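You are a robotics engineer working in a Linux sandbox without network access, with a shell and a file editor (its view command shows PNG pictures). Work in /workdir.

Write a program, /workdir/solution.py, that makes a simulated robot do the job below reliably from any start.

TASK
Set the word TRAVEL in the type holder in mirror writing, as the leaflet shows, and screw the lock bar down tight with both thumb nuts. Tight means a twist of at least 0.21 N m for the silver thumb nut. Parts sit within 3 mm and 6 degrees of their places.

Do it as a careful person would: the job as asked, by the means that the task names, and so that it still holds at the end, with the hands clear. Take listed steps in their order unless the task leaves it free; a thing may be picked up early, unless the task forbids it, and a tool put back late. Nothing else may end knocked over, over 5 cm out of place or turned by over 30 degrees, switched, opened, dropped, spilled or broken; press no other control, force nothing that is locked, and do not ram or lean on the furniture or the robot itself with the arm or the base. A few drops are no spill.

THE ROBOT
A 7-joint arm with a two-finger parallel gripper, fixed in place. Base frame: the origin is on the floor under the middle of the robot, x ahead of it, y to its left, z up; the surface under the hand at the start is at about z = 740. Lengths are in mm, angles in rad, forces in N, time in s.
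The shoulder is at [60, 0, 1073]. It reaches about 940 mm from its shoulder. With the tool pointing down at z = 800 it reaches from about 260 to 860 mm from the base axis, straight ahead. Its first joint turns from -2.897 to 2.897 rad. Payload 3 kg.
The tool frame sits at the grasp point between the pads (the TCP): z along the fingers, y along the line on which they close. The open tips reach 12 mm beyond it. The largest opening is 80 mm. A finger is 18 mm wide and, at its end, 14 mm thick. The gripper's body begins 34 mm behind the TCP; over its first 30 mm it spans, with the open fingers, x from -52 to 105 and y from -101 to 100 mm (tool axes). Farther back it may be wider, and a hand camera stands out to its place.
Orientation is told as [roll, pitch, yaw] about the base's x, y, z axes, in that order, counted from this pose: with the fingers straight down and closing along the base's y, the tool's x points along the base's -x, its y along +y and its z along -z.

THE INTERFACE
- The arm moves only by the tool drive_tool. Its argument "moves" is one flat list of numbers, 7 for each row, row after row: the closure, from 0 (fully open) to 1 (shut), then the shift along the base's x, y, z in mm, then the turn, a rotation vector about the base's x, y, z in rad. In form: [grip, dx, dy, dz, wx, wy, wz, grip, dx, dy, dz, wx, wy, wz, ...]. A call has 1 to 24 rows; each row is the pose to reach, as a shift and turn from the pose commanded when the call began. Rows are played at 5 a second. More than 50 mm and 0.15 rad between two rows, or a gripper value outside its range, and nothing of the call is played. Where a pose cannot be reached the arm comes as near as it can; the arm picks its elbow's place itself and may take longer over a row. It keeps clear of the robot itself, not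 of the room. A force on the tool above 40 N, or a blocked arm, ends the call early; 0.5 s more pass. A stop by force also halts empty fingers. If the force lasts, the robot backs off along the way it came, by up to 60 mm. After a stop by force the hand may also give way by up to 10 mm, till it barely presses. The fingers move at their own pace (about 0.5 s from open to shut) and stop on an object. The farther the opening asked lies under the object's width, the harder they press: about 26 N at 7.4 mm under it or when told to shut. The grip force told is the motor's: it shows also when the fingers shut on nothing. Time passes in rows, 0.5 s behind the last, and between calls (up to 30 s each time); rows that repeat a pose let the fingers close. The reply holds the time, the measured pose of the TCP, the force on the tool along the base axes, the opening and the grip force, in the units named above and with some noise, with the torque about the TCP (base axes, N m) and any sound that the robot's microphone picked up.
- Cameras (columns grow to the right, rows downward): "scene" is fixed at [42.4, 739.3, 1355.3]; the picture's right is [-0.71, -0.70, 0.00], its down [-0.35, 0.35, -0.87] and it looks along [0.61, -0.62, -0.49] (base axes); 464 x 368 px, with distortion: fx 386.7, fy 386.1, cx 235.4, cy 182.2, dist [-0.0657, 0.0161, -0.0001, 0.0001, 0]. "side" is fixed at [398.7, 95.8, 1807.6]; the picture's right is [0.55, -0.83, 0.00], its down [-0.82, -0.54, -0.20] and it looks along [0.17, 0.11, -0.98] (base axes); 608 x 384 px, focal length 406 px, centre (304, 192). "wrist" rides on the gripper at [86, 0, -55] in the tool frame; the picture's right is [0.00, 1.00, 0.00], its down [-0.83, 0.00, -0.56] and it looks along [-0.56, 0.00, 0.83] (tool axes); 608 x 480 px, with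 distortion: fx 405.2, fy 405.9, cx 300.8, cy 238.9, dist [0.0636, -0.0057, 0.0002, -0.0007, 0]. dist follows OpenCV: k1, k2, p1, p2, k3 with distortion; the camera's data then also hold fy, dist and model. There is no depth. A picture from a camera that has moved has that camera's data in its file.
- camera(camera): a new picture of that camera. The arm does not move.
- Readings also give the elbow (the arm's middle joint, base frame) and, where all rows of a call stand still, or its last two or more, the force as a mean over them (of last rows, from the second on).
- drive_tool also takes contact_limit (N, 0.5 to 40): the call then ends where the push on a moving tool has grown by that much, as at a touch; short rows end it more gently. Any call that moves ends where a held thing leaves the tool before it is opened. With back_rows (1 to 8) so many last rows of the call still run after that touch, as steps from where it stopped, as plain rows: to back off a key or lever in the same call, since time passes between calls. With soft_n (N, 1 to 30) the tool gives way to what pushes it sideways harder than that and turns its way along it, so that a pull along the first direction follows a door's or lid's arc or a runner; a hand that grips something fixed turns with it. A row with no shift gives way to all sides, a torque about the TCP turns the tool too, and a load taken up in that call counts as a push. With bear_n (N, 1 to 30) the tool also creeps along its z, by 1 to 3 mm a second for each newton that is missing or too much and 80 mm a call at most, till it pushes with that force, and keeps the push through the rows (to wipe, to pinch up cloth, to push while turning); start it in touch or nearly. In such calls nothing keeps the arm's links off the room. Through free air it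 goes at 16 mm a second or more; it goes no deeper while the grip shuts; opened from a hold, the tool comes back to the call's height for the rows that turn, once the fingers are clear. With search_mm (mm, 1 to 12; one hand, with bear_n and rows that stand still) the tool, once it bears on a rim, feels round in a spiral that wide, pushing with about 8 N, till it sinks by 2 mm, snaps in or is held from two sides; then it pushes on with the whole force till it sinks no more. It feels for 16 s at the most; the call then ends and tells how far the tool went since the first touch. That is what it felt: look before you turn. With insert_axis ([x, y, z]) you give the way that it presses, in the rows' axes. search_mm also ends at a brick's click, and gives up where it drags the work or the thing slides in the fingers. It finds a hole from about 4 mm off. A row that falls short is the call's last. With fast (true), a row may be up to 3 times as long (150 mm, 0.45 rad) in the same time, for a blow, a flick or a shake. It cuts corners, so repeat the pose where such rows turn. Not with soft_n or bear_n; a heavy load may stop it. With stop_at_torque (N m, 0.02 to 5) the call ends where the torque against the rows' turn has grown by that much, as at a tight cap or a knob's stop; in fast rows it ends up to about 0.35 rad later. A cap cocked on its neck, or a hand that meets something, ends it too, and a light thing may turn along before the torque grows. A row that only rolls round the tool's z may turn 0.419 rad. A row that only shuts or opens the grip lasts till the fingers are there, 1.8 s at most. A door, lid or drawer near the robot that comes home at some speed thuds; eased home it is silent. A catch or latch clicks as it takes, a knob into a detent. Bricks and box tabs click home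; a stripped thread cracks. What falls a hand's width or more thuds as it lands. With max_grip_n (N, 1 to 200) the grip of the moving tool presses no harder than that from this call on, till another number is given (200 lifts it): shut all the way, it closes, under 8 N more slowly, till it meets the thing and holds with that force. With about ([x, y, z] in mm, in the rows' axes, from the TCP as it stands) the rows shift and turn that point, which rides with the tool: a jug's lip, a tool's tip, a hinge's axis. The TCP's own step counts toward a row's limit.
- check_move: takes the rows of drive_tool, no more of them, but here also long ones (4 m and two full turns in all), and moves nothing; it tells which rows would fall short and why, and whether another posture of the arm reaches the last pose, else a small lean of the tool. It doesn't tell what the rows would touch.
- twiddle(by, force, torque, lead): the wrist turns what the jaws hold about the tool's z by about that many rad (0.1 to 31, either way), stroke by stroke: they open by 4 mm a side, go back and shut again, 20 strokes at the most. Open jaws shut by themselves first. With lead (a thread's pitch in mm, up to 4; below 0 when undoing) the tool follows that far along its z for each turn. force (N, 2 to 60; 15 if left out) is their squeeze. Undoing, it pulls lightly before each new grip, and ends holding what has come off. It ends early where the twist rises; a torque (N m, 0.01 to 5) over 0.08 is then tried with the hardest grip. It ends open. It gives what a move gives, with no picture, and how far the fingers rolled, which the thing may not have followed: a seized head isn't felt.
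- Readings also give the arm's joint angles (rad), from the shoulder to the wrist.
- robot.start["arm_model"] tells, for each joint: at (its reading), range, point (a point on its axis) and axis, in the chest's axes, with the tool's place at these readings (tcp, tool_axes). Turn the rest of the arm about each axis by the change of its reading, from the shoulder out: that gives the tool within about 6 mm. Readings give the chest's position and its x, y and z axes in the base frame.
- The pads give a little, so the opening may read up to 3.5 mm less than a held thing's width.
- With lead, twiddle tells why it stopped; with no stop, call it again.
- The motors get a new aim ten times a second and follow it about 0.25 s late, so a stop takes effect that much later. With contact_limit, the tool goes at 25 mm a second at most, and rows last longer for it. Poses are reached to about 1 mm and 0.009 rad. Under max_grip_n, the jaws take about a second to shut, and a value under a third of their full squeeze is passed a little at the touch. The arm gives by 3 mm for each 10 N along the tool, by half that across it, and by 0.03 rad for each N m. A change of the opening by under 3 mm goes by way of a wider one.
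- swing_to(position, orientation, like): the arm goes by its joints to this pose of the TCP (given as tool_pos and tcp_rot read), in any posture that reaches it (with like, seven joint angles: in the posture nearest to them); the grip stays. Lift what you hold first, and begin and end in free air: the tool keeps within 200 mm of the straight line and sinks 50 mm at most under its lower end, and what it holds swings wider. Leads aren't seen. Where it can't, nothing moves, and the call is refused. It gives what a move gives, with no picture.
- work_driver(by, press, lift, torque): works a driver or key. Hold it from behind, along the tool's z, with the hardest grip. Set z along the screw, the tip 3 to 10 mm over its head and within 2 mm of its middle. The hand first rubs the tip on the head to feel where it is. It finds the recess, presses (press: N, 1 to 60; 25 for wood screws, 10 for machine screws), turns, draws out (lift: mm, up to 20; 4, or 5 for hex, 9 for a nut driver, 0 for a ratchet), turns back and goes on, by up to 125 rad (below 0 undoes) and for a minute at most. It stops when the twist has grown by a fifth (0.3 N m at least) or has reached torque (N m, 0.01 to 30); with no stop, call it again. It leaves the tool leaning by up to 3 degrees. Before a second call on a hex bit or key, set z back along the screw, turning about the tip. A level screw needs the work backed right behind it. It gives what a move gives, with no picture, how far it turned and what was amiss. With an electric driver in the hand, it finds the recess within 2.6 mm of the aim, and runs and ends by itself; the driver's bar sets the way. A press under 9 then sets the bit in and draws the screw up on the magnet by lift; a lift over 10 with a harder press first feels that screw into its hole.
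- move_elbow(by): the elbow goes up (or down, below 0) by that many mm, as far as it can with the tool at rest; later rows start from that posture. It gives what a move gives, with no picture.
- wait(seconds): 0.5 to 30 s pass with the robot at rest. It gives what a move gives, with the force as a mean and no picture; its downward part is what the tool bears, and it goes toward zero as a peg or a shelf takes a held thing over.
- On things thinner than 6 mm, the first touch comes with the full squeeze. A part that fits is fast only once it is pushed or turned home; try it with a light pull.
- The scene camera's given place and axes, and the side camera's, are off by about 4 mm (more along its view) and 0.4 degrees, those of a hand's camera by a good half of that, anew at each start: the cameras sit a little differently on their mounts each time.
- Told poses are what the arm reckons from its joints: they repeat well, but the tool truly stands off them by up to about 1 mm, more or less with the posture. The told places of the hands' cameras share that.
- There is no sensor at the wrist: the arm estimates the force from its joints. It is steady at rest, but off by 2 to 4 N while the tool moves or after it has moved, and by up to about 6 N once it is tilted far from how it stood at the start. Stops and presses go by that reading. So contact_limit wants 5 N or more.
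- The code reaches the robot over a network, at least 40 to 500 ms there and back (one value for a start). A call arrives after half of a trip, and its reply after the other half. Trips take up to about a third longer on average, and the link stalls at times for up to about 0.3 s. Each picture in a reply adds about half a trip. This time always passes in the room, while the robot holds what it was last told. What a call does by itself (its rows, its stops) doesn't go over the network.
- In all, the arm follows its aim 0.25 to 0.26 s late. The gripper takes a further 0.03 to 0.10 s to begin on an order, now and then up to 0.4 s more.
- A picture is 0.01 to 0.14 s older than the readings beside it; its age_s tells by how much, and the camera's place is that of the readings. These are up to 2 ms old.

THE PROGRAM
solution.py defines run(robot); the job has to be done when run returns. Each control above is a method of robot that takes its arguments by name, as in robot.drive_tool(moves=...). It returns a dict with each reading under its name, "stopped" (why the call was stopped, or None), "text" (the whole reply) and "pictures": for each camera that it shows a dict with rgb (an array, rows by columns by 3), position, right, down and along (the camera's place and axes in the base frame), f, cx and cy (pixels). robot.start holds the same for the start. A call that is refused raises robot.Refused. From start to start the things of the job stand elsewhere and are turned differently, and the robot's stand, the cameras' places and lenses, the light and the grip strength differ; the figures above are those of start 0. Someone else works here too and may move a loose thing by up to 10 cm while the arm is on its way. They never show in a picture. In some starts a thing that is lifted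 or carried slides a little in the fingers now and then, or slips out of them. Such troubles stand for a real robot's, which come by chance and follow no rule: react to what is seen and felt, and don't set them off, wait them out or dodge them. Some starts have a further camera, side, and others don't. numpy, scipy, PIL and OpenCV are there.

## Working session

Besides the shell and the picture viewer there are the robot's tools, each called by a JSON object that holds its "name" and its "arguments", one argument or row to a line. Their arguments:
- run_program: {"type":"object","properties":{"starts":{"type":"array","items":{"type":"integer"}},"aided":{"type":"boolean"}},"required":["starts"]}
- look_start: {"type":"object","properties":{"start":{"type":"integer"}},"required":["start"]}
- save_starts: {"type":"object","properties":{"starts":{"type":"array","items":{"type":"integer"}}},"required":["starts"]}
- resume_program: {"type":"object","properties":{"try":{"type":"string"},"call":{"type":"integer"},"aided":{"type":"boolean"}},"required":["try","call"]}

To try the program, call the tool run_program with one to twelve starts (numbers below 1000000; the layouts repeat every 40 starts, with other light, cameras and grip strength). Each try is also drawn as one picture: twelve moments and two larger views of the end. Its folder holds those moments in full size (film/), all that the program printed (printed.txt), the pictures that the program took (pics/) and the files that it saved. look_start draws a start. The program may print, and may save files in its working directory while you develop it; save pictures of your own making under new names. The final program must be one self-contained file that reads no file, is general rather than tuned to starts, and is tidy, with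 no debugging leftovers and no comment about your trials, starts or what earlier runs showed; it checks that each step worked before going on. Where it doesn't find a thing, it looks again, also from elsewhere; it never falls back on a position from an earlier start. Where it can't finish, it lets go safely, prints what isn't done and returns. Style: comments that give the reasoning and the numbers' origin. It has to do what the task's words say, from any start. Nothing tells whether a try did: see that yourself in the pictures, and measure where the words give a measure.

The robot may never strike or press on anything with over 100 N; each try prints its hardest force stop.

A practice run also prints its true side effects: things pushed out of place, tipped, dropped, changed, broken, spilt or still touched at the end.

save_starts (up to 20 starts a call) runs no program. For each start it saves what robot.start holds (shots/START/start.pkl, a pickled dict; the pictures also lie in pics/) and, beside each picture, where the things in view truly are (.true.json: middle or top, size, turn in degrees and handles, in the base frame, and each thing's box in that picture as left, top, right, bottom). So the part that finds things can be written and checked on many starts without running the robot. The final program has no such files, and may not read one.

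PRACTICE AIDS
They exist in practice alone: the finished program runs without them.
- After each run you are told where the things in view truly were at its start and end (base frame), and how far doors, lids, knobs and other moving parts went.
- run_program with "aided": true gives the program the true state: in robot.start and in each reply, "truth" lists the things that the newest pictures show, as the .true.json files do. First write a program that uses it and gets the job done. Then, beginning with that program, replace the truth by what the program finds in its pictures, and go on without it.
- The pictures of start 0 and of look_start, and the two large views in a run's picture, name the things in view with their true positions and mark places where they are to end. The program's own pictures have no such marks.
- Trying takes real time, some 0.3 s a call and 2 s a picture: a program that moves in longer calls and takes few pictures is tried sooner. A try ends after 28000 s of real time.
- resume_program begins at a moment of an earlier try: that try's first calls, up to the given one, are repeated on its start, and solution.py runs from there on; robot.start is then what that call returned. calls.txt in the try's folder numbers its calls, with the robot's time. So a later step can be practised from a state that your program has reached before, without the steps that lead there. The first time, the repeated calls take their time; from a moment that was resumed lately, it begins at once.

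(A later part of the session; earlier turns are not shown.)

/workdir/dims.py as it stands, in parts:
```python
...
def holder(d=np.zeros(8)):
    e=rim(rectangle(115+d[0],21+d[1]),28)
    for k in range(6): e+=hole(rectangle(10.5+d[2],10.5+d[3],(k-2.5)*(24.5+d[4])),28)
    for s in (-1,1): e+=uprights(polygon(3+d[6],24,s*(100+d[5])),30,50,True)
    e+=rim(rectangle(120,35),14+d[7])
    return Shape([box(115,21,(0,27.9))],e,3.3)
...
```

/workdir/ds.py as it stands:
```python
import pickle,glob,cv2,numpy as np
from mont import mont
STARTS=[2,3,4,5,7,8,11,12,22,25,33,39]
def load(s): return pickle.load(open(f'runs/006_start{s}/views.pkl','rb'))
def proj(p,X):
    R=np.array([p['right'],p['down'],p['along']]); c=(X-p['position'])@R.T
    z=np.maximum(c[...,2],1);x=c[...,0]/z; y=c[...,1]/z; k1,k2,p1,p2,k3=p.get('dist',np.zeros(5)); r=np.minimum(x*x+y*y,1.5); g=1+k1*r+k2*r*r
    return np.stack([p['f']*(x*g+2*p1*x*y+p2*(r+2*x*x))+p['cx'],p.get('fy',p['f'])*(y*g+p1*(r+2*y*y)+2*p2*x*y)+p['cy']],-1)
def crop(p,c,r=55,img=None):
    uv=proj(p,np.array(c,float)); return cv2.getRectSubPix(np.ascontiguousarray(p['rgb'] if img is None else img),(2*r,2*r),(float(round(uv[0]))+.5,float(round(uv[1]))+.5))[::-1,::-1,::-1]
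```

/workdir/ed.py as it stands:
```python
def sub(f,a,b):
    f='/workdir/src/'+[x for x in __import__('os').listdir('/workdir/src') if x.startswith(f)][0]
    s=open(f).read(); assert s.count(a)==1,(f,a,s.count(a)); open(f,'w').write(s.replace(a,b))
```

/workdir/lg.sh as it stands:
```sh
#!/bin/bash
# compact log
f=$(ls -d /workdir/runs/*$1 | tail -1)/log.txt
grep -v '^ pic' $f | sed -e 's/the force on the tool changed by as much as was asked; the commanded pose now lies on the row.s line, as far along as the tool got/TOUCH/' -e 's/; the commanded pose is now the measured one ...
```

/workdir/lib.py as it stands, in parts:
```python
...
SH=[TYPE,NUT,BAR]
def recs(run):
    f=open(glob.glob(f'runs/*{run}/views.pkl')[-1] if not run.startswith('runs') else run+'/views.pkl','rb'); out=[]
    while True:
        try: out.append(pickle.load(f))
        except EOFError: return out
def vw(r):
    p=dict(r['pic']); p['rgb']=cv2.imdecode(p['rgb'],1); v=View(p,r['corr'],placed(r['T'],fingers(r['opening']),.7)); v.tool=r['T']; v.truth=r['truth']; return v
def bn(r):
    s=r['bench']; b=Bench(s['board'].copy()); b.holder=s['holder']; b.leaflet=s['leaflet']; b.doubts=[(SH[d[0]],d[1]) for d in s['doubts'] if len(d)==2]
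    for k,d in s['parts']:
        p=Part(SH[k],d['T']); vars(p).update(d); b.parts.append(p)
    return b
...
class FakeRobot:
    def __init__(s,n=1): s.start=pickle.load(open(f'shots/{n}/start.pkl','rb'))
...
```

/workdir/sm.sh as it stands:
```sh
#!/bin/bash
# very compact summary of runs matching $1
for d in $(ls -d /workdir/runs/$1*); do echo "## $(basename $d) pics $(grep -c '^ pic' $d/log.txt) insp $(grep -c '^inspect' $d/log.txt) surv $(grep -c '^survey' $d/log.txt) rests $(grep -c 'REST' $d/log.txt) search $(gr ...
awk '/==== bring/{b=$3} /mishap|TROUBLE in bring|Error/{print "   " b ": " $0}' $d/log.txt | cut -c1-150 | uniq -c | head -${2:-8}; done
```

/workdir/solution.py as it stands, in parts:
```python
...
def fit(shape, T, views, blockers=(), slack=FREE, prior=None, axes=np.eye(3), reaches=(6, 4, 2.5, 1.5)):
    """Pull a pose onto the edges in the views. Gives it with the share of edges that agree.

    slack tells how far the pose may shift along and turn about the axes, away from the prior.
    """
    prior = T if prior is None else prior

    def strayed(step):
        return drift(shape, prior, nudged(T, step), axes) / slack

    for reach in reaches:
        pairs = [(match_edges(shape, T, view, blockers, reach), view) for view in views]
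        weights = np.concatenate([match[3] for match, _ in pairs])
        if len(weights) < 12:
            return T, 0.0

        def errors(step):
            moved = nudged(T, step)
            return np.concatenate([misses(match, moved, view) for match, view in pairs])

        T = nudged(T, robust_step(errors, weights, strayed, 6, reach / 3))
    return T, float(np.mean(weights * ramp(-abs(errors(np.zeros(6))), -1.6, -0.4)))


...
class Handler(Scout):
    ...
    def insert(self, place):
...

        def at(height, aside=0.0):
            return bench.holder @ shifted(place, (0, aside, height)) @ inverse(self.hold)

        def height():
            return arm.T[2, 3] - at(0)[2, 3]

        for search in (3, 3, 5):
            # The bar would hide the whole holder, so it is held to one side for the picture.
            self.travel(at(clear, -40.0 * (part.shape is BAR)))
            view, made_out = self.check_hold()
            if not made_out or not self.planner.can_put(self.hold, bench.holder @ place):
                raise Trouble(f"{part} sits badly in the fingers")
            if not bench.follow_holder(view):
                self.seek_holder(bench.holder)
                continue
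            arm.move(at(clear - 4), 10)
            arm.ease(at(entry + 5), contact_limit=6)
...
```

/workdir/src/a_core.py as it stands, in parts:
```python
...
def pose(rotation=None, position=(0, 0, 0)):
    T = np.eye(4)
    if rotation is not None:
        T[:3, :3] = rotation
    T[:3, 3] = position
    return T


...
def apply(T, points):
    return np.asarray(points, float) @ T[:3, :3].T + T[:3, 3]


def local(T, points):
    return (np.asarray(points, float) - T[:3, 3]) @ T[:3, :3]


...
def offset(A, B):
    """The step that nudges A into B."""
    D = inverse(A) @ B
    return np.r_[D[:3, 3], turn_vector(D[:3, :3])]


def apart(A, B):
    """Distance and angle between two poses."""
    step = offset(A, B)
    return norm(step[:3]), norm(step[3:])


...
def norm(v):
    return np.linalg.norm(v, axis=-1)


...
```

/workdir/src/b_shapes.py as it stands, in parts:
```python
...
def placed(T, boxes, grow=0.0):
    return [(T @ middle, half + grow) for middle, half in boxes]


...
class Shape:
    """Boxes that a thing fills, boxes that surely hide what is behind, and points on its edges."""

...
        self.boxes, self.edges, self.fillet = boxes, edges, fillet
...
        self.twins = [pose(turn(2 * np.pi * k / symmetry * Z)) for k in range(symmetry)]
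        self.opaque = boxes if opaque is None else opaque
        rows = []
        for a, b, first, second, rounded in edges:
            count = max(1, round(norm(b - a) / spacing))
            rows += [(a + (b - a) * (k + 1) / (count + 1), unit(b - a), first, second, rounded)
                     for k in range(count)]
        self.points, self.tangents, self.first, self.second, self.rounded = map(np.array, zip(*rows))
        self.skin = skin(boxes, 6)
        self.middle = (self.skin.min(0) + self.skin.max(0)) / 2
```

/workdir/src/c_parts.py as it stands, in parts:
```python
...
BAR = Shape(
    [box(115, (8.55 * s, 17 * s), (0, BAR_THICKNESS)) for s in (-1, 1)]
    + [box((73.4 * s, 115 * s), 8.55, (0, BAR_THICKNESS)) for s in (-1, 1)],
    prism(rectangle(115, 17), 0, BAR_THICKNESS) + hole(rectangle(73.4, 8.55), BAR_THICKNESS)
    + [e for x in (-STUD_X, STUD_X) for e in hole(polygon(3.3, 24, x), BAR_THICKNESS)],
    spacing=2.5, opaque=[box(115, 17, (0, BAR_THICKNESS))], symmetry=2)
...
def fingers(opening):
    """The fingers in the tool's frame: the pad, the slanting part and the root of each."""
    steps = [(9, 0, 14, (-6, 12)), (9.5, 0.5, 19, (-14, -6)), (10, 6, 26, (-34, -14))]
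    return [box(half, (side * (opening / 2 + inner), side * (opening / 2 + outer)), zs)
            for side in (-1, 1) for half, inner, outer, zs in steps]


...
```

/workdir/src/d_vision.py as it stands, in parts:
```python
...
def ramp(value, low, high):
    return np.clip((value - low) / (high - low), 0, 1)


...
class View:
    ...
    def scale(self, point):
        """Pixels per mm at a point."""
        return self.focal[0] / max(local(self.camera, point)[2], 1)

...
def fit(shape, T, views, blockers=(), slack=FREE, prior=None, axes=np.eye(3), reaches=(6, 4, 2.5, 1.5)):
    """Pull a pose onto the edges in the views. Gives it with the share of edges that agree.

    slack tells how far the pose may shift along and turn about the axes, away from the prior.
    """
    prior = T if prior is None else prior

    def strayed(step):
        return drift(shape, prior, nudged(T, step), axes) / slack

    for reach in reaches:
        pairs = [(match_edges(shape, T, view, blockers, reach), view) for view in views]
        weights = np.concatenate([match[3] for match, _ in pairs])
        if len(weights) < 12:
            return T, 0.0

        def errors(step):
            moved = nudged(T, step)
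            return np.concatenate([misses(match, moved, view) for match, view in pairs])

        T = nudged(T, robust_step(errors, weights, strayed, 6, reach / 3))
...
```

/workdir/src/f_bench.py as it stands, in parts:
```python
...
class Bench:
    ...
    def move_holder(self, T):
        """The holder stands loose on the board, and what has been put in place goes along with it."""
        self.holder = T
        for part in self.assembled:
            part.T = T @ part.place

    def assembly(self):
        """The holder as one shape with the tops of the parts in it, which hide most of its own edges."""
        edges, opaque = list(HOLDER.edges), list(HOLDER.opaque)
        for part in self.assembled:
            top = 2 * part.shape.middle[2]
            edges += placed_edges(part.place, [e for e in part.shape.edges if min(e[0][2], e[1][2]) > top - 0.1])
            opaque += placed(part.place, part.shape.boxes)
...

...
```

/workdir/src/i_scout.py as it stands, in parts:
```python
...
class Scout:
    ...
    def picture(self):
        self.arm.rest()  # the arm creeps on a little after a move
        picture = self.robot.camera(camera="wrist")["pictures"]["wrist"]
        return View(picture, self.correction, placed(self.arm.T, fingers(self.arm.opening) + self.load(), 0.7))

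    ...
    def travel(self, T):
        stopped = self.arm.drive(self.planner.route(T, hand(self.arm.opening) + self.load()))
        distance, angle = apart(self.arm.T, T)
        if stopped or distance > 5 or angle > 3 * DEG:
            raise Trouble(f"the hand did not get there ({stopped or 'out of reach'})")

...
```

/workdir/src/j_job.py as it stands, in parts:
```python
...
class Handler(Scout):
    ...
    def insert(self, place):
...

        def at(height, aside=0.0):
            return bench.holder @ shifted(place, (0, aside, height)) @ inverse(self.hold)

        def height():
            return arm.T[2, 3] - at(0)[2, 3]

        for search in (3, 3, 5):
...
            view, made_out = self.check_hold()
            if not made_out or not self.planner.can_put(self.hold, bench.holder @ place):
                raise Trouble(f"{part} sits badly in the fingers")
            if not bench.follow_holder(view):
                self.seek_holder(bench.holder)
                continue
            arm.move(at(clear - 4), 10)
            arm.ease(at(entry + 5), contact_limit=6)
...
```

View /workdir/v/a.png

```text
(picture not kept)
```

```bash
cd /workdir && cat > q.py <<'E'
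from ed import sub
sub('b_','''    def __init__(self, boxes, edges, spacing, opaque=None, symmetry=1, fillet=0.0):
        self.boxes, self.edges, self.fillet = boxes, edges, fillet
''','''    def __init__(self, boxes, edges, spacing, opaque=None, symmetry=1, fillet=0.0, play=0.0):
        self.boxes, self.edges, self.fillet = boxes, edges, fillet
        self.play = play  # how far an edge may rightly stand off the model
''')
sub('d_','''    return T, float(np.mean(weights * ramp(-abs(errors(np.zeros(6))), -1.6, -0.4)))''',
'''    play = shape.play * max(view.scale(apply(T, shape.middle)) for view in views)
    return T, float(np.mean(weights * ramp(play - abs(errors(np.zeros(6))), -1.6, -0.4)))''')
sub('f_','return Shape(opaque, edges, 3.0)','return Shape(opaque, edges, 3.0, play=0.4)')
sub('j_','''            # The bar would hide the whole holder, so it is held to one side for the picture.
            self.travel(at(clear, -45.0 * (part.shape is BAR)))''','''            # The bar would hide the whole holder, so it is held higher and to one side for the picture.
            self.travel(at(clear + 20, -60) if part.shape is BAR else at(clear))''')
E
python3 q.py; cat > q2.py <<'E'
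from lib import *
for run in ('017_start1','017_start6'):
  R=recs(run); out=[]
  for i,r in enumerate(R):
    if not r['bench'] or r['bench']['holder'] is None or i<13: continue
    v=vw(r); b=bn(r)
    if norm(local(b.holder,r['T'][:3,3])[:2]/(110,50))>1: continue
    if r['held']:
        v.fingers=placed(r['T'],fingers(r['opening'])+placed(r['held'][2],SH[r['held'][0]].boxes),2.0)
    S=b.assembly()
    others=[x for part in b.parts if part.place is None for x in placed(part.T, part.shape.boxes, 0.7)]
    res=[]
    for d in ((0,0,0),(5,0,0),(0,5,0),(12,0,0),(24.5,0,0)):
        T,a=fit(S,b.holder@pose(None,d),[v],others,np.array([2, 2, 0.3, 0.0005, 0.0005, 0.02]),reaches=(9, 6, 4, 2.5, 1.5))
        res.append('%.2f(%.1f)'%(a,norm(offset(b.holder,T)[:2])))
    print(i,r['held'] and r['held'][1],len(b.assembled),*res)
E
python3 q2.py
```

```text
14 T 0 1.00(0.2) 0.87(3.6) 0.43(2.8) 0.71(11.6) 1.00(24.5)
15 None 1 0.95(0.1) 0.79(3.6) 0.30(3.4) 0.65(14.2) 0.77(24.4)
19 R 1 0.95(0.3) 0.84(3.4) 0.19(4.6) 0.68(11.8) 0.64(25.1)
20 None 2 0.98(0.1) 0.76(4.2) 0.44(1.1) 0.62(12.4) 0.77(24.6)
24 A 2 0.97(0.2) 0.81(5.2) 0.25(4.8) 0.81(13.3) 0.88(24.7)
25 None 3 0.95(0.1) 0.79(4.0) 0.27(4.3) 0.74(13.0) 0.85(24.4)
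27 V 3 0.97(0.1) 0.82(5.0) 0.26(4.7) 0.86(12.9) 0.95(24.4)
28 None 4 0.92(0.2) 0.78(5.5) 0.24(4.6) 0.73(11.4) 0.82(24.6)
72 E 4 0.94(0.3) 0.81(5.7) 0.16(4.7) 0.86(12.7) 0.92(24.8)
73 None 5 0.92(0.2) 0.79(5.6) 0.21(4.6) 0.77(12.1) 0.84(24.3)
77 L 5 0.93(0.5) 0.86(6.0) 0.17(4.6) 0.82(11.3) 0.90(24.1)
78 None 6 0.91(0.5) 0.80(5.9) 0.23(4.7) 0.72(12.1) 0.81(24.1)
79 None 6 0.91(0.8) 0.78(5.8) 0.24(4.5) 0.73(12.6) 0.81(23.7)
80 None 6 0.91(0.7) 0.63(5.8) 0.91(0.7) 0.53(12.2) 0.69(23.9)
82 bar 6 0.83(0.3) 0.46(4.9) 0.36(3.6) 0.34(11.8) 0.78(24.6)
84 bar 6 0.83(0.5) 0.39(5.2) 0.54(3.3) 0.26(11.8) 0.80(24.5)
86 bar 6 0.80(1.1) 0.42(5.2) 0.61(3.2) 0.39(12.3) 0.75(24.9)
14 T 0 1.00(0.1) 0.81(3.6) 0.33(8.1) 0.67(11.3) 0.90(24.5)
15 None 1 0.96(0.2) 0.77(3.6) 0.30(2.9) 0.68(11.6) 0.75(24.4)
23 R 1 1.00(0.2) 0.86(3.9) 0.25(4.5) 0.75(12.8) 1.00(24.6)
24 None 2 0.93(0.1) 0.76(3.8) 0.26(3.8) 0.64(12.5) 0.75(24.5)
30 A 2 0.94(0.1) 0.78(5.4) 0.24(4.6) 0.77(13.0) 0.81(24.9)
31 None 3 0.92(0.3) 0.77(4.6) 0.27(4.3) 0.71(12.4) 0.77(25.1)
76 V 3 0.99(0.4) 0.78(3.4) 0.21(4.7) 0.71(12.6) 0.89(24.1)
77 None 4 0.92(0.5) 0.72(5.1) 0.25(4.3) 0.72(11.7) 0.85(23.9)
78 None 4 0.90(0.4) 0.67(4.2) 0.63(0.9) 0.55(12.0) 0.74(24.8)
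79 None 4 0.95(0.2) 0.70(6.0) 0.59(2.2) 0.67(11.8) 0.78(24.4)
80 None 4 0.93(0.3) 0.66(4.5) 0.54(2.8) 0.61(12.0) 0.77(24.6)
83 None 3 0.90(0.3) 0.67(4.7) 0.58(1.9) 0.60(12.0) 0.70(24.2)
84 None 3 0.89(0.1) 0.64(4.7) 0.70(0.8) 0.53(11.6) 0.74(24.4)
93 None 3 0.91(0.1) 0.69(3.8) 0.91(0.1) 0.57(11.7) 0.76(24.5)
94 None 3 0.91(0.4) 0.69(4.6) 0.46(4.0) 0.67(12.1) 0.73(24.7)
110 None 3 0.96(0.2) 0.79(3.7) 0.39(3.1) 0.71(13.3) 0.74(24.4)
111 None 3 0.90(0.2) 0.64(4.0) 0.89(0.2) 0.54(11.6) 0.63(24.6)
112 None 3 0.89(0.3) 0.74(4.3) 0.56(1.3) 0.65(12.5) 0.68(24.3)
113 None 3 0.90(0.2) 0.66(4.6) 0.72(1.0) 0.57(11.5) 0.69(24.5)
122 None 3 0.88(0.1) 0.63(4.3) 0.44(2.3) 0.55(12.2) 0.68(24.5)
123 None 3 0.91(0.5) 0.73(5.6) 0.54(1.3) 0.71(13.2) 0.81(24.7)
```

```bash
cd /workdir && cat > q.py <<'E'
from ed import sub
sub('f_','''        T, agreement = fit(self.assembly(), self.holder, [view], others, np.array([2, 2, 0.3, 0.0005, 0.0005, 0.02]),
                           reaches=(9, 6, 4, 2.5, 1.5))
''','''        shape, slack = self.assembly(), np.array([2, 2, 0.3, 0.0005, 0.0005, 0.02])
        # The long edges agree with any shift along the row, so the fit starts from all over one pocket's pitch.
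        fits = [fit(shape, self.holder @ pose(None, x * X), [view], others, slack, reaches=(9, 6, 4, 2.5, 1.5))
                for x in range(-12, 13, 3)]
        T, agreement = max(fits, key=lambda f: f[1] - 0.005 * apart(self.holder, f[0])[0])
''')
sub('f_','''        if agreement > 0.75:
            self.move_holder(T)
        return agreement > 0.75''','''        if agreement > 0.7:
            self.move_holder(T)
        return agreement > 0.7''')
E
python3 q.py; ./build.sh dev; cat t1.py
```

```text
1915 solution.py
from lib import *
for s in range(40):
    d=pickle.load(open(f'shots/{s}/start.pkl','rb'))
    bar=[t for t in json.load(open(f'shots/{s}/pics/000_scene.true.json'))['things'] if t['name']=='lock bar'][0]
    B=pose(turn(Z*bar['yaw']*DEG),[*bar['centre'][:2],750])@pose(None,[0,-70,0])
    r=[find_board([View(d['pictures'][c])],750) for c in ('scene','side')]
    print(s,[None if b is None else (round(apart(B,b)[0]),round(apart(B,b)[1]/DEG)) for b in r],end='; ')
```

{"name": "run_program", "arguments": {
  "starts": [6,1],
  "aided": true
}}

```text
start 6: the program ran to its end; ended at 1479 s after 855 calls; force stops 0; side effects: none; picture: runs/018_start6/film.png
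truly, at the start (base frame, mm): brass letter v type middle [496.0, -47.0, 759.0], turned -84.0 degrees; brass letter e type middle [551.0, 62.0, 769.0], turned 156.0 degrees; brass letter t type middle [493.0, 186.0, 759.0], turned 120.0 degrees; brass letter a type middle [547.0, -286.0, 769.0], turned -84.0 degrees; brass letter l type middle [497.0, -190.0, 759.0], turned 45.0 degrees; brass letter r type middle [787.0, 41.0, 769.0], turned 121.0 degrees; lock bar middle [725.0, 20.0, 765.0], turned -90.0 degrees; silver thumb nut middle [537.0, 302.0, 757.0], turned -48.0 degrees; silver thumb nut middle [758.0, -133.0, 757.0], turned 122.0 degrees; brass letter f type middle [655.0, -170.0, 769.0], turned -90.0 degrees; type holder middle [615.0, 20.0, 776.0], turned -90.0 degrees; green project board middle [655.0, 20.0, 751.0], turned -90.0 degrees
truly, at the end (base frame, mm): brass letter v type middle [615.0, 33.0, 783.0], turned -90.0 degrees; brass letter e type middle [615.0, 58.0, 783.0], turned -90.0 degrees; brass letter t type middle [615.0, -40.0, 783.0], turned -90.0 degrees; brass letter a type middle [615.0, 9.0, 783.0], turned -90.0 degrees; brass letter l type middle [614.0, 82.0, 783.0], turned -90.0 degrees; brass letter r type middle [615.0, -15.0, 783.0], turned -90.0 degrees; lock bar middle [614.0, 22.0, 783.0], turned 90.0 degrees; silver thumb nut middle [614.0, -79.0, 793.0], turned 97.0 degrees; silver thumb nut middle [615.0, 121.0, 793.0], turned 110.0 degrees; type holder middle [614.0, 21.0, 776.0], turned -90.0 degrees; green project board middle [657.0, 20.0, 751.0], turned -90.0 degrees; brass letter f type middle [657.0, -170.0, 769.0], turned -90.0 degrees; brass letter k type middle [588.0, 270.0, 769.0], turned -90.0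 degrees; journal title leaflet middle [927.0, 18.0, 873.0], turned -91.0 degrees
The nut is down on the bar, with a twist of about 0.40 N m.
The nut is down on the bar, with a twist of about 0.49 N m.
TRAVEL is set, and both thumb nuts hold the lock bar down tight.

start 1: the program ran to its end; ended at 1523 s after 874 calls; force stops 0; side effects: none; picture: runs/018_start1/film.png
truly, at the start (base frame, mm): brass letter v type middle [585.0, 118.0, 769.0], turned 137.0 degrees; brass letter e type middle [741.0, 491.0, 769.0], turned -81.0 degrees; brass letter t type middle [724.0, 315.0, 769.0], turned 102.0 degrees; brass letter a type middle [566.0, 160.0, 769.0], turned -99.0 degrees; brass letter l type middle [616.0, -146.0, 769.0], turned 175.0 degrees; brass letter r type middle [838.0, 208.0, 769.0], turned -22.0 degrees; lock bar middle [775.0, 170.0, 765.0], turned -90.0 degrees; silver thumb nut middle [605.0, 376.0, 757.0], turned -158.0 degrees; silver thumb nut middle [796.0, -98.0, 757.0], turned 34.0 degrees; brass letter f type middle [705.0, -20.0, 769.0], turned -90.0 degrees
truly, at the end (base frame, mm): brass letter v type middle [666.0, 183.0, 783.0], turned -90.0 degrees; brass letter e type middle [666.0, 207.0, 783.0], turned -90.0 degrees; brass letter t type middle [666.0, 109.0, 783.0], turned -90.0 degrees; brass letter a type middle [666.0, 159.0, 783.0], turned -90.0 degrees; brass letter l type middle [666.0, 232.0, 783.0], turned -90.0 degrees; brass letter r type middle [666.0, 134.0, 783.0], turned -90.0 degrees; lock bar middle [666.0, 170.0, 783.0], turned -90.0 degrees; silver thumb nut middle [666.0, 71.0, 793.0], turned 31.0 degrees; silver thumb nut middle [666.0, 271.0, 793.0], turned 94.0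 degrees; type holder middle [666.0, 171.0, 776.0], turned -90.0 degrees; green project board middle [707.0, 171.0, 751.0], turned -90.0 degrees; brass letter f type middle [707.0, -19.0, 769.0], turned -90.0 degrees; brass letter k type middle [637.0, 421.0, 769.0], turned -90.0 degrees; journal title leaflet middle [970.0, 170.0, 873.0], turned -90.0 degrees
The nut is down on the bar, with a twist of about 0.31 N m.
The nut is down on the bar, with a twist of about 0.31 N m.
TRAVEL is set, and both thumb nuts hold the lock bar down tight.
```

View /workdir/runs/018_start6/film.png

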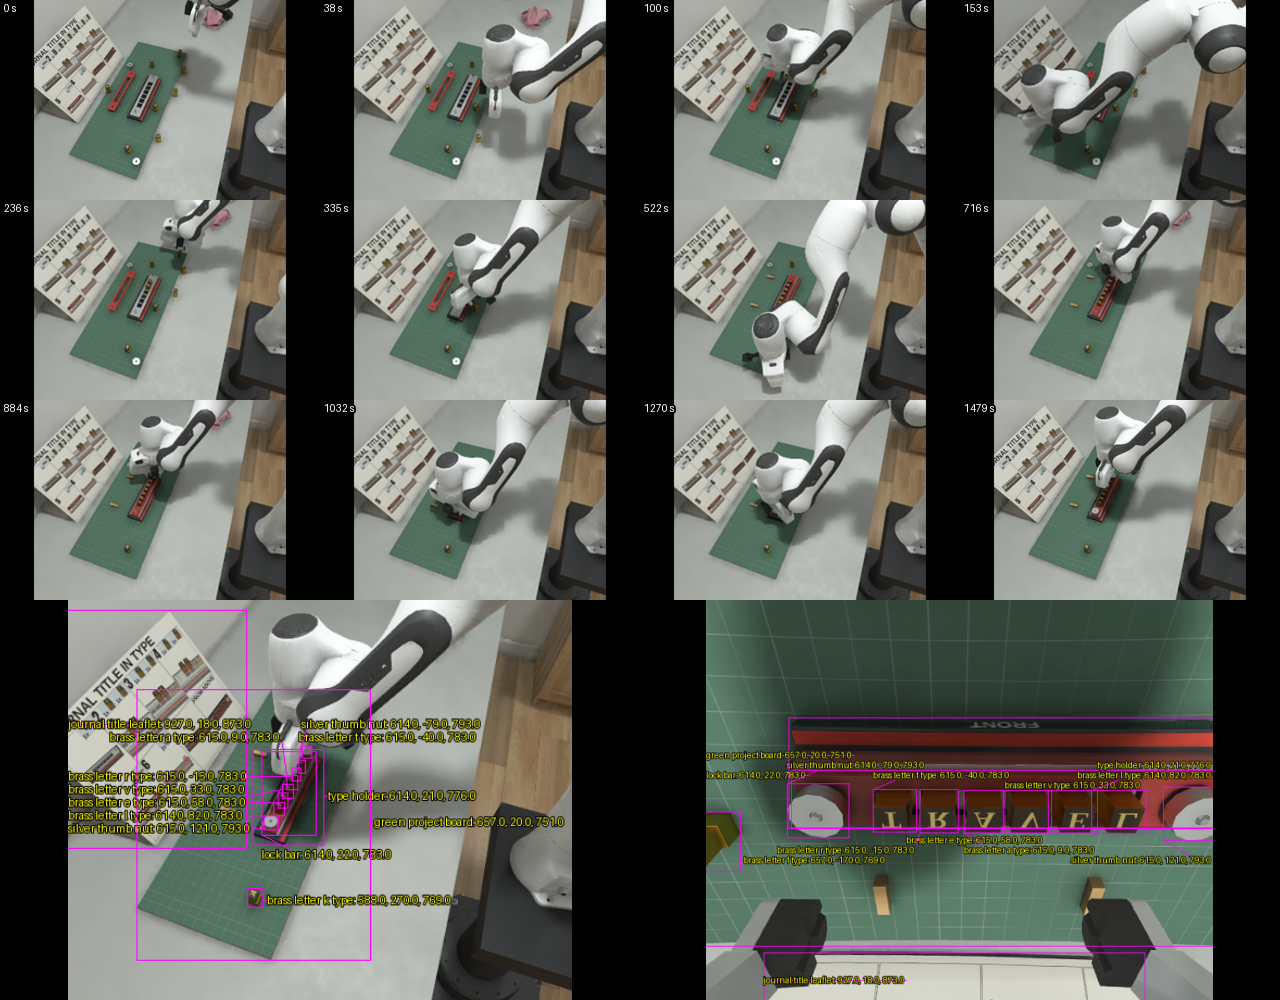

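```bash
cd /workdir; cp solution.py keep_018.py; ./sm.sh 018; ./lg.sh 018_start6 200 | sed -n '/bring bar/,$p' | awk '/stroke/{n++; if(n%8&&!/2[78]\./)next} {print}' | head -90
```

```text
## 018_start1 pics 70 insp 5 surv 1 rests 2 search 4 strokes 80 cpu 59.65
      1    R: mishap: the hand did not get there (stopped in row 8: the held thing left the tool; the commanded pose is now the measured one)
      1    E: mishap: the hand did not get there (stopped in row 2: the held thing left the tool; the commanded pose is now the measured one)
      2    nut: mishap: the hand did not get there (stopped in row 2: the held thing left the tool; the commanded pose is now the measured one)
## 018_start6 pics 63 insp 7 surv 1 rests 1 search 5 strokes 88 cpu 49.42
==== bring bar
plan 0.1s bar@[724.5 18.8 763.8] t0 y90 s0.0 k 525 final at [ 0. 0. 13.5] lean 0->0 cost 0.4 [584.007 0.643 1.599]
 update [46] 0.2s ['bar@[724.6 18.9 764.6] t0 y90 s0.0'] ['-nut@[ 757.2 -133.3 756.9] t0 y-85 s0.0'] doubts [('N', 537, 299, 757), ('N', 757, -133, 757)]
hold [ 0.756 0.85 0.574 -0. -0.001 0.001] 0.79 opening 33.0
holder [-0.085 -0.063 -0.404 0. 0. -0. ] 0.92
 off [ 0.332 0.239 0.068 0.001 -0.002 -0.005]
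 #247 drive_tool {'contact_limit': 5} | stopped in row 5: TOUCH | time: 473.3 ; tool_pos: [614.9, 19.5, 815.2] ; ft_force: [0.4, -1.0, 0.1] ; torque: [-0.14, 0.05, -0.13] ; gripper_width: 33.0 ; grasp
 down [ 0.523 0.158 -22.131 0.001 -0.002 -0.007]
 #248 drive_tool {'bear_n': 8, 'search_mm': 3, 'insert_axis': [0, 0, -1]} | stopped in row 5: it sank and bears again, or is held from two sides | time: 483.5 ; tool_pos: [614.2, 20.7, 792.9] ; ft_for
 search [-0.772 0.845 0.164 0.006 0.008 -0.007]
holder [ 0.139 -0.283 0.357 0. 0. 0.001] 0.91
 in_place the bar [-0.441 -0.354 -0.41 0. 0.006 0.001] 0.99 
==== bring nut
inspect
 update [49, 50] 1.0s ['K@[584.7 268.9 768.4] t0 y-90 s1.8', '+nut@[536.4 301. 756.7] t0 y57 s0.0'] [] doubts [('N', 757, -133, 757)]
plan 0.3s nut@[536.4 301. 756.7] t0 y57 s0.0 k 792 final at [ 0. 0. 14.5] lean 0->0 cost 1.1 [486.236 0.417 -3.049]
 update [51] 0.3s ['K@[584.7 269. 768.7] t0 y-90 s3.0', 'nut@[537.1 301.1 756.9] t0 y56 s0.0'] [] doubts [('N', 757, -133, 757)]
hold [ 2.057 0.248 -0.302 -0.001 -0. -0.001] 0.83 opening 25.3
holder [-0.461 -0.157 0.245 0. -0. 0.004] 0.86
 off [ 0.871 -0.217 -0.373 0.001 -0. -0.001]
 #278 drive_tool {'contact_limit': 5} | stopped in row 4: TOUCH | time: 539.7 ; tool_pos: [615.8, -79.3, 816.2] ; ft_force: [0.2, -0.3, 0.0] ; torque: [-0.31, 0.05, -0.04] ; gripper_width: 25.3 ; gras
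 down [-0.186 -0.41 -9.572 0.001 -0. -0.001]
 #279 drive_tool {'bear_n': 8, 'search_mm': 3, 'insert_axis': [0, 0, -1]} | stopped in row 5: it sank and bears again, or is held from two sides | time: 544.1 ; tool_pos: [613.9, -80.7, 806.3] ; ft_fo
 search [ 1.993 0.526 0.326 0.001 0.001 -0.003]
holder [ 0.65 -0.259 -0.065 0. 0. -0.01 ] 0.84
 in_place the nut [ 0.106 -0.085 0.07 -0. 0.002 0.167] 0.97 
 stroke [26.9, 26.9, 26.9, 26.9] 32.9 [-0.4 -0. 0.8]
 stroke [27.0, 27.0, 27.0, 27.0] 33.6 [0.2 0.1 0.2]
 stroke [27.0, 27.0, 27.0, 27.0] 32.8 [-0.1 0.4 -0.4]
 stroke [27.0, 27.0, 27.0, 27.0] 34.4 [-0.2 0.7 0.8]
 stroke [27.0, 27.0, 27.0, 27.0] 34.8 [-0.2 0.2 0.6]
 stroke [25.4, 25.4, 25.4, 25.4] 34.3 [-0.2 0.3 0.2]
 stroke [27.0, 27.0, 27.0, 27.0] 32.9 [-0.1 0.7 0.1]
 stroke [27.0, 27.0, 27.0, 27.0] 33.8 [-0.5 0.4 0.4]
 stroke [27.0, 27.0, 27.0, 27.0] 33.5 [0.2 0.8 0.7]
 stroke [27.0, 27.0, 27.0, 27.0] 33.6 [-0.3 0.3 0.4]
 stroke [27.0, 27.0, 27.0, 27.0] 33.1 [-0.3 0.6 0.3]
 stroke [26.9, 26.9, 26.9, 26.9] 32.9 [-0.3 0.5 -0.2]
 stroke [27.0, 27.0, 27.0, 27.0] 32.8 [0.1 0.7 0.5]
 stroke [27.0, 26.9, 26.9, 26.9] 33.7 [-0.3 0. 0.8]
 stroke [27.0, 27.0, 27.0, 27.0] 33.1 [ 0.4 -0.5 1. ]
 stroke [26.9, 25.4, 25.4, 27.2] 34.9 [-0.5 -0.6 0.8]
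 stroke [26.1, 27.0, 25.4, 27.0] 36.0 [-0.5 -0.4 0.9]
 stroke [25.4, 27.0, 25.8, 26.9] 37.9 [-0.1 -0.1 0.5]
holder [ 1.163 -0.091 0.206 0. -0. -0.01 ] 0.89
 in_place the nut [ 0.035 -0.072 -0.267 0.001 0.001 0.362] 0.96 
==== bring nut
inspect
 update [55, 56] 0.9s ['+nut@[ 758.1 -134. 756.6] t0 y-132 s0.0'] [] doubts []
plan 0.3s nut@[ 758.1 -134. 756.6] t0 y-132 s0.0 k 648 final at [ 0. 0. 14.5] lean 0->0 cost 1.2 [631.138 0.746 0.025]
 update [57] 0.1s ['nut@[ 757.8 -133.9 757. ] t0 y-133 s0.0'] [] doubts []
hold [ 0.258 0.477 0.408 0.001 -0. -0. ] 0.91 opening 27.0
holder [-0.83 -0.424 0.257 0. 0. -0.002] 0.8
 off [-0.392 0.688 0.692 -0.003 0.002 0.001]
 #552 drive_tool {'contact_limit': 5} | stopped in row 11: TOUCH | time: 985.8 ; tool_pos: [614.5, 117.5, 806.1] ; ft_force: [-2.2, -1.6, -2.4] ; torque: [-0.33, 0.08, -0.16] ; gripper_width: 27.0 ; g
 down [ 0.348 0.366 1.095 0.003 -0.003 0.002]
holder [ 0.075 0.091 -0.896 0. -0. 0.004] 0.83
 in_place the nut [ 0.255 -0.038 -0.072 0.001 0.002 -0.002] 0.93 
 stroke [27.0, 27.0, 27.0, 27.0] 33.2 [0.1 1.1 0.7]
 stroke [26.9, 26.9, 26.9, 26.9] 33.1 [0. 0.9 0.6]
 stroke [27.0, 27.0, 27.0, 27.0] 32.8 [ 0.2 -0.4 0.2]
 stroke [27.0, 27.0, 27.0, 27.0] 33.1 [-0.1 -1.4 0.5]
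 stroke [25.4, 25.4, 25.4, 25.4] 34.9 [-0.3 0.2 1. ]
 stroke [27.0, 27.0, 27.0, 26.9] 34.0 [-0.3 0.3 0.5]
 stroke [27.0, 27.0, 27.0, 27.0] 33.3 [-0.2 0.3 0.4]
 stroke [27.0, 27.0, 27.0, 27.0] 33.2 [0.3 0.4 0.3]
 stroke [27.0, 27.0, 27.0, 27.0] 32.8 [-0.1 -0.4 0.6]
 stroke [27.0, 27.0, 27.0, 27.0] 33.6 [-0.1 -0.5 0.7]
 stroke [27.0, 27.0, 27.0, 27.0] 33.4 [0.1 0.3 0.9]
 stroke [27.0, 26.9, 26.9, 26.9] 32.3 [ 0. 0.3 -0.3]
 stroke [27.0, 27.0, 26.9, 26.9] 32.5 [-0.3 0.5 1.4]
 stroke [27.0, 27.0, 27.0, 27.0] 33.9 [-0. 1. -0.1]
 stroke [26.9, 26.9, 26.9, 26.7] 33.4 [-0.3 0.1 0.1]
 stroke [27.0, 27.0, 27.0, 27.0] 32.8 [0.4 0.3 0.5]
 stroke [27.2, 27.2, 27.2, 27.2] 32.1 [ 0.3 -0. 0.4]
 stroke [26.2, 25.4, 27.0, 26.1] 32.1 [-0.5 -1. 0.7]
 stroke [27.0, 25.4, 26.4, 26.9] 40.8 [-0.2 -0.7 0.8]
 stroke [27.0, 26.4, 26.6, 26.9] 33.2 [-0.5 -0. 1. ]
 stroke [27.0, 26.4, 26.4, 25.8] 28.4 [4.4 4.1 0.9]
 stroke [26.9, 26.6, 26.4, 27.0] 34.0 [-0.8 -2.9 0.3]
 stroke [26.9, 26.6, 26.6, 27.0] 33.4 [-1. 0.7 0.5]
 stroke [26.9, 26.6, 26.2, 25.9] 28.2 [3.5 4. 0.2]
 stroke [26.9, 26.7, 26.2, 27.0] 34.2 [-1.1 -2.8 0.9]
 stroke [26.9, 26.7, 26.2, 27.0] 34.4 [-0.7 -1.1 0.6]
 stroke [26.9, 26.6, 26.2, 27.0] 34.0 [-1.2 0.3 0.2]
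holder [-2.458 0.632 -0.243 0. -0. 0.01 ] 0.83
 in_place the nut [ 0.522 0.014 -0.145 0.001 0.003 0.131] 0.9 
holder [ 0.357 0.048 -0.013 0. -0. 0.001] 0.82
 in_place type T [0. 0. 0. 0. 0. 0.] 0.0 (None, 0.0)
 in_place type R [0. 0. 0. 0. 0. 0.] 0.0 (None, 0.0)
```

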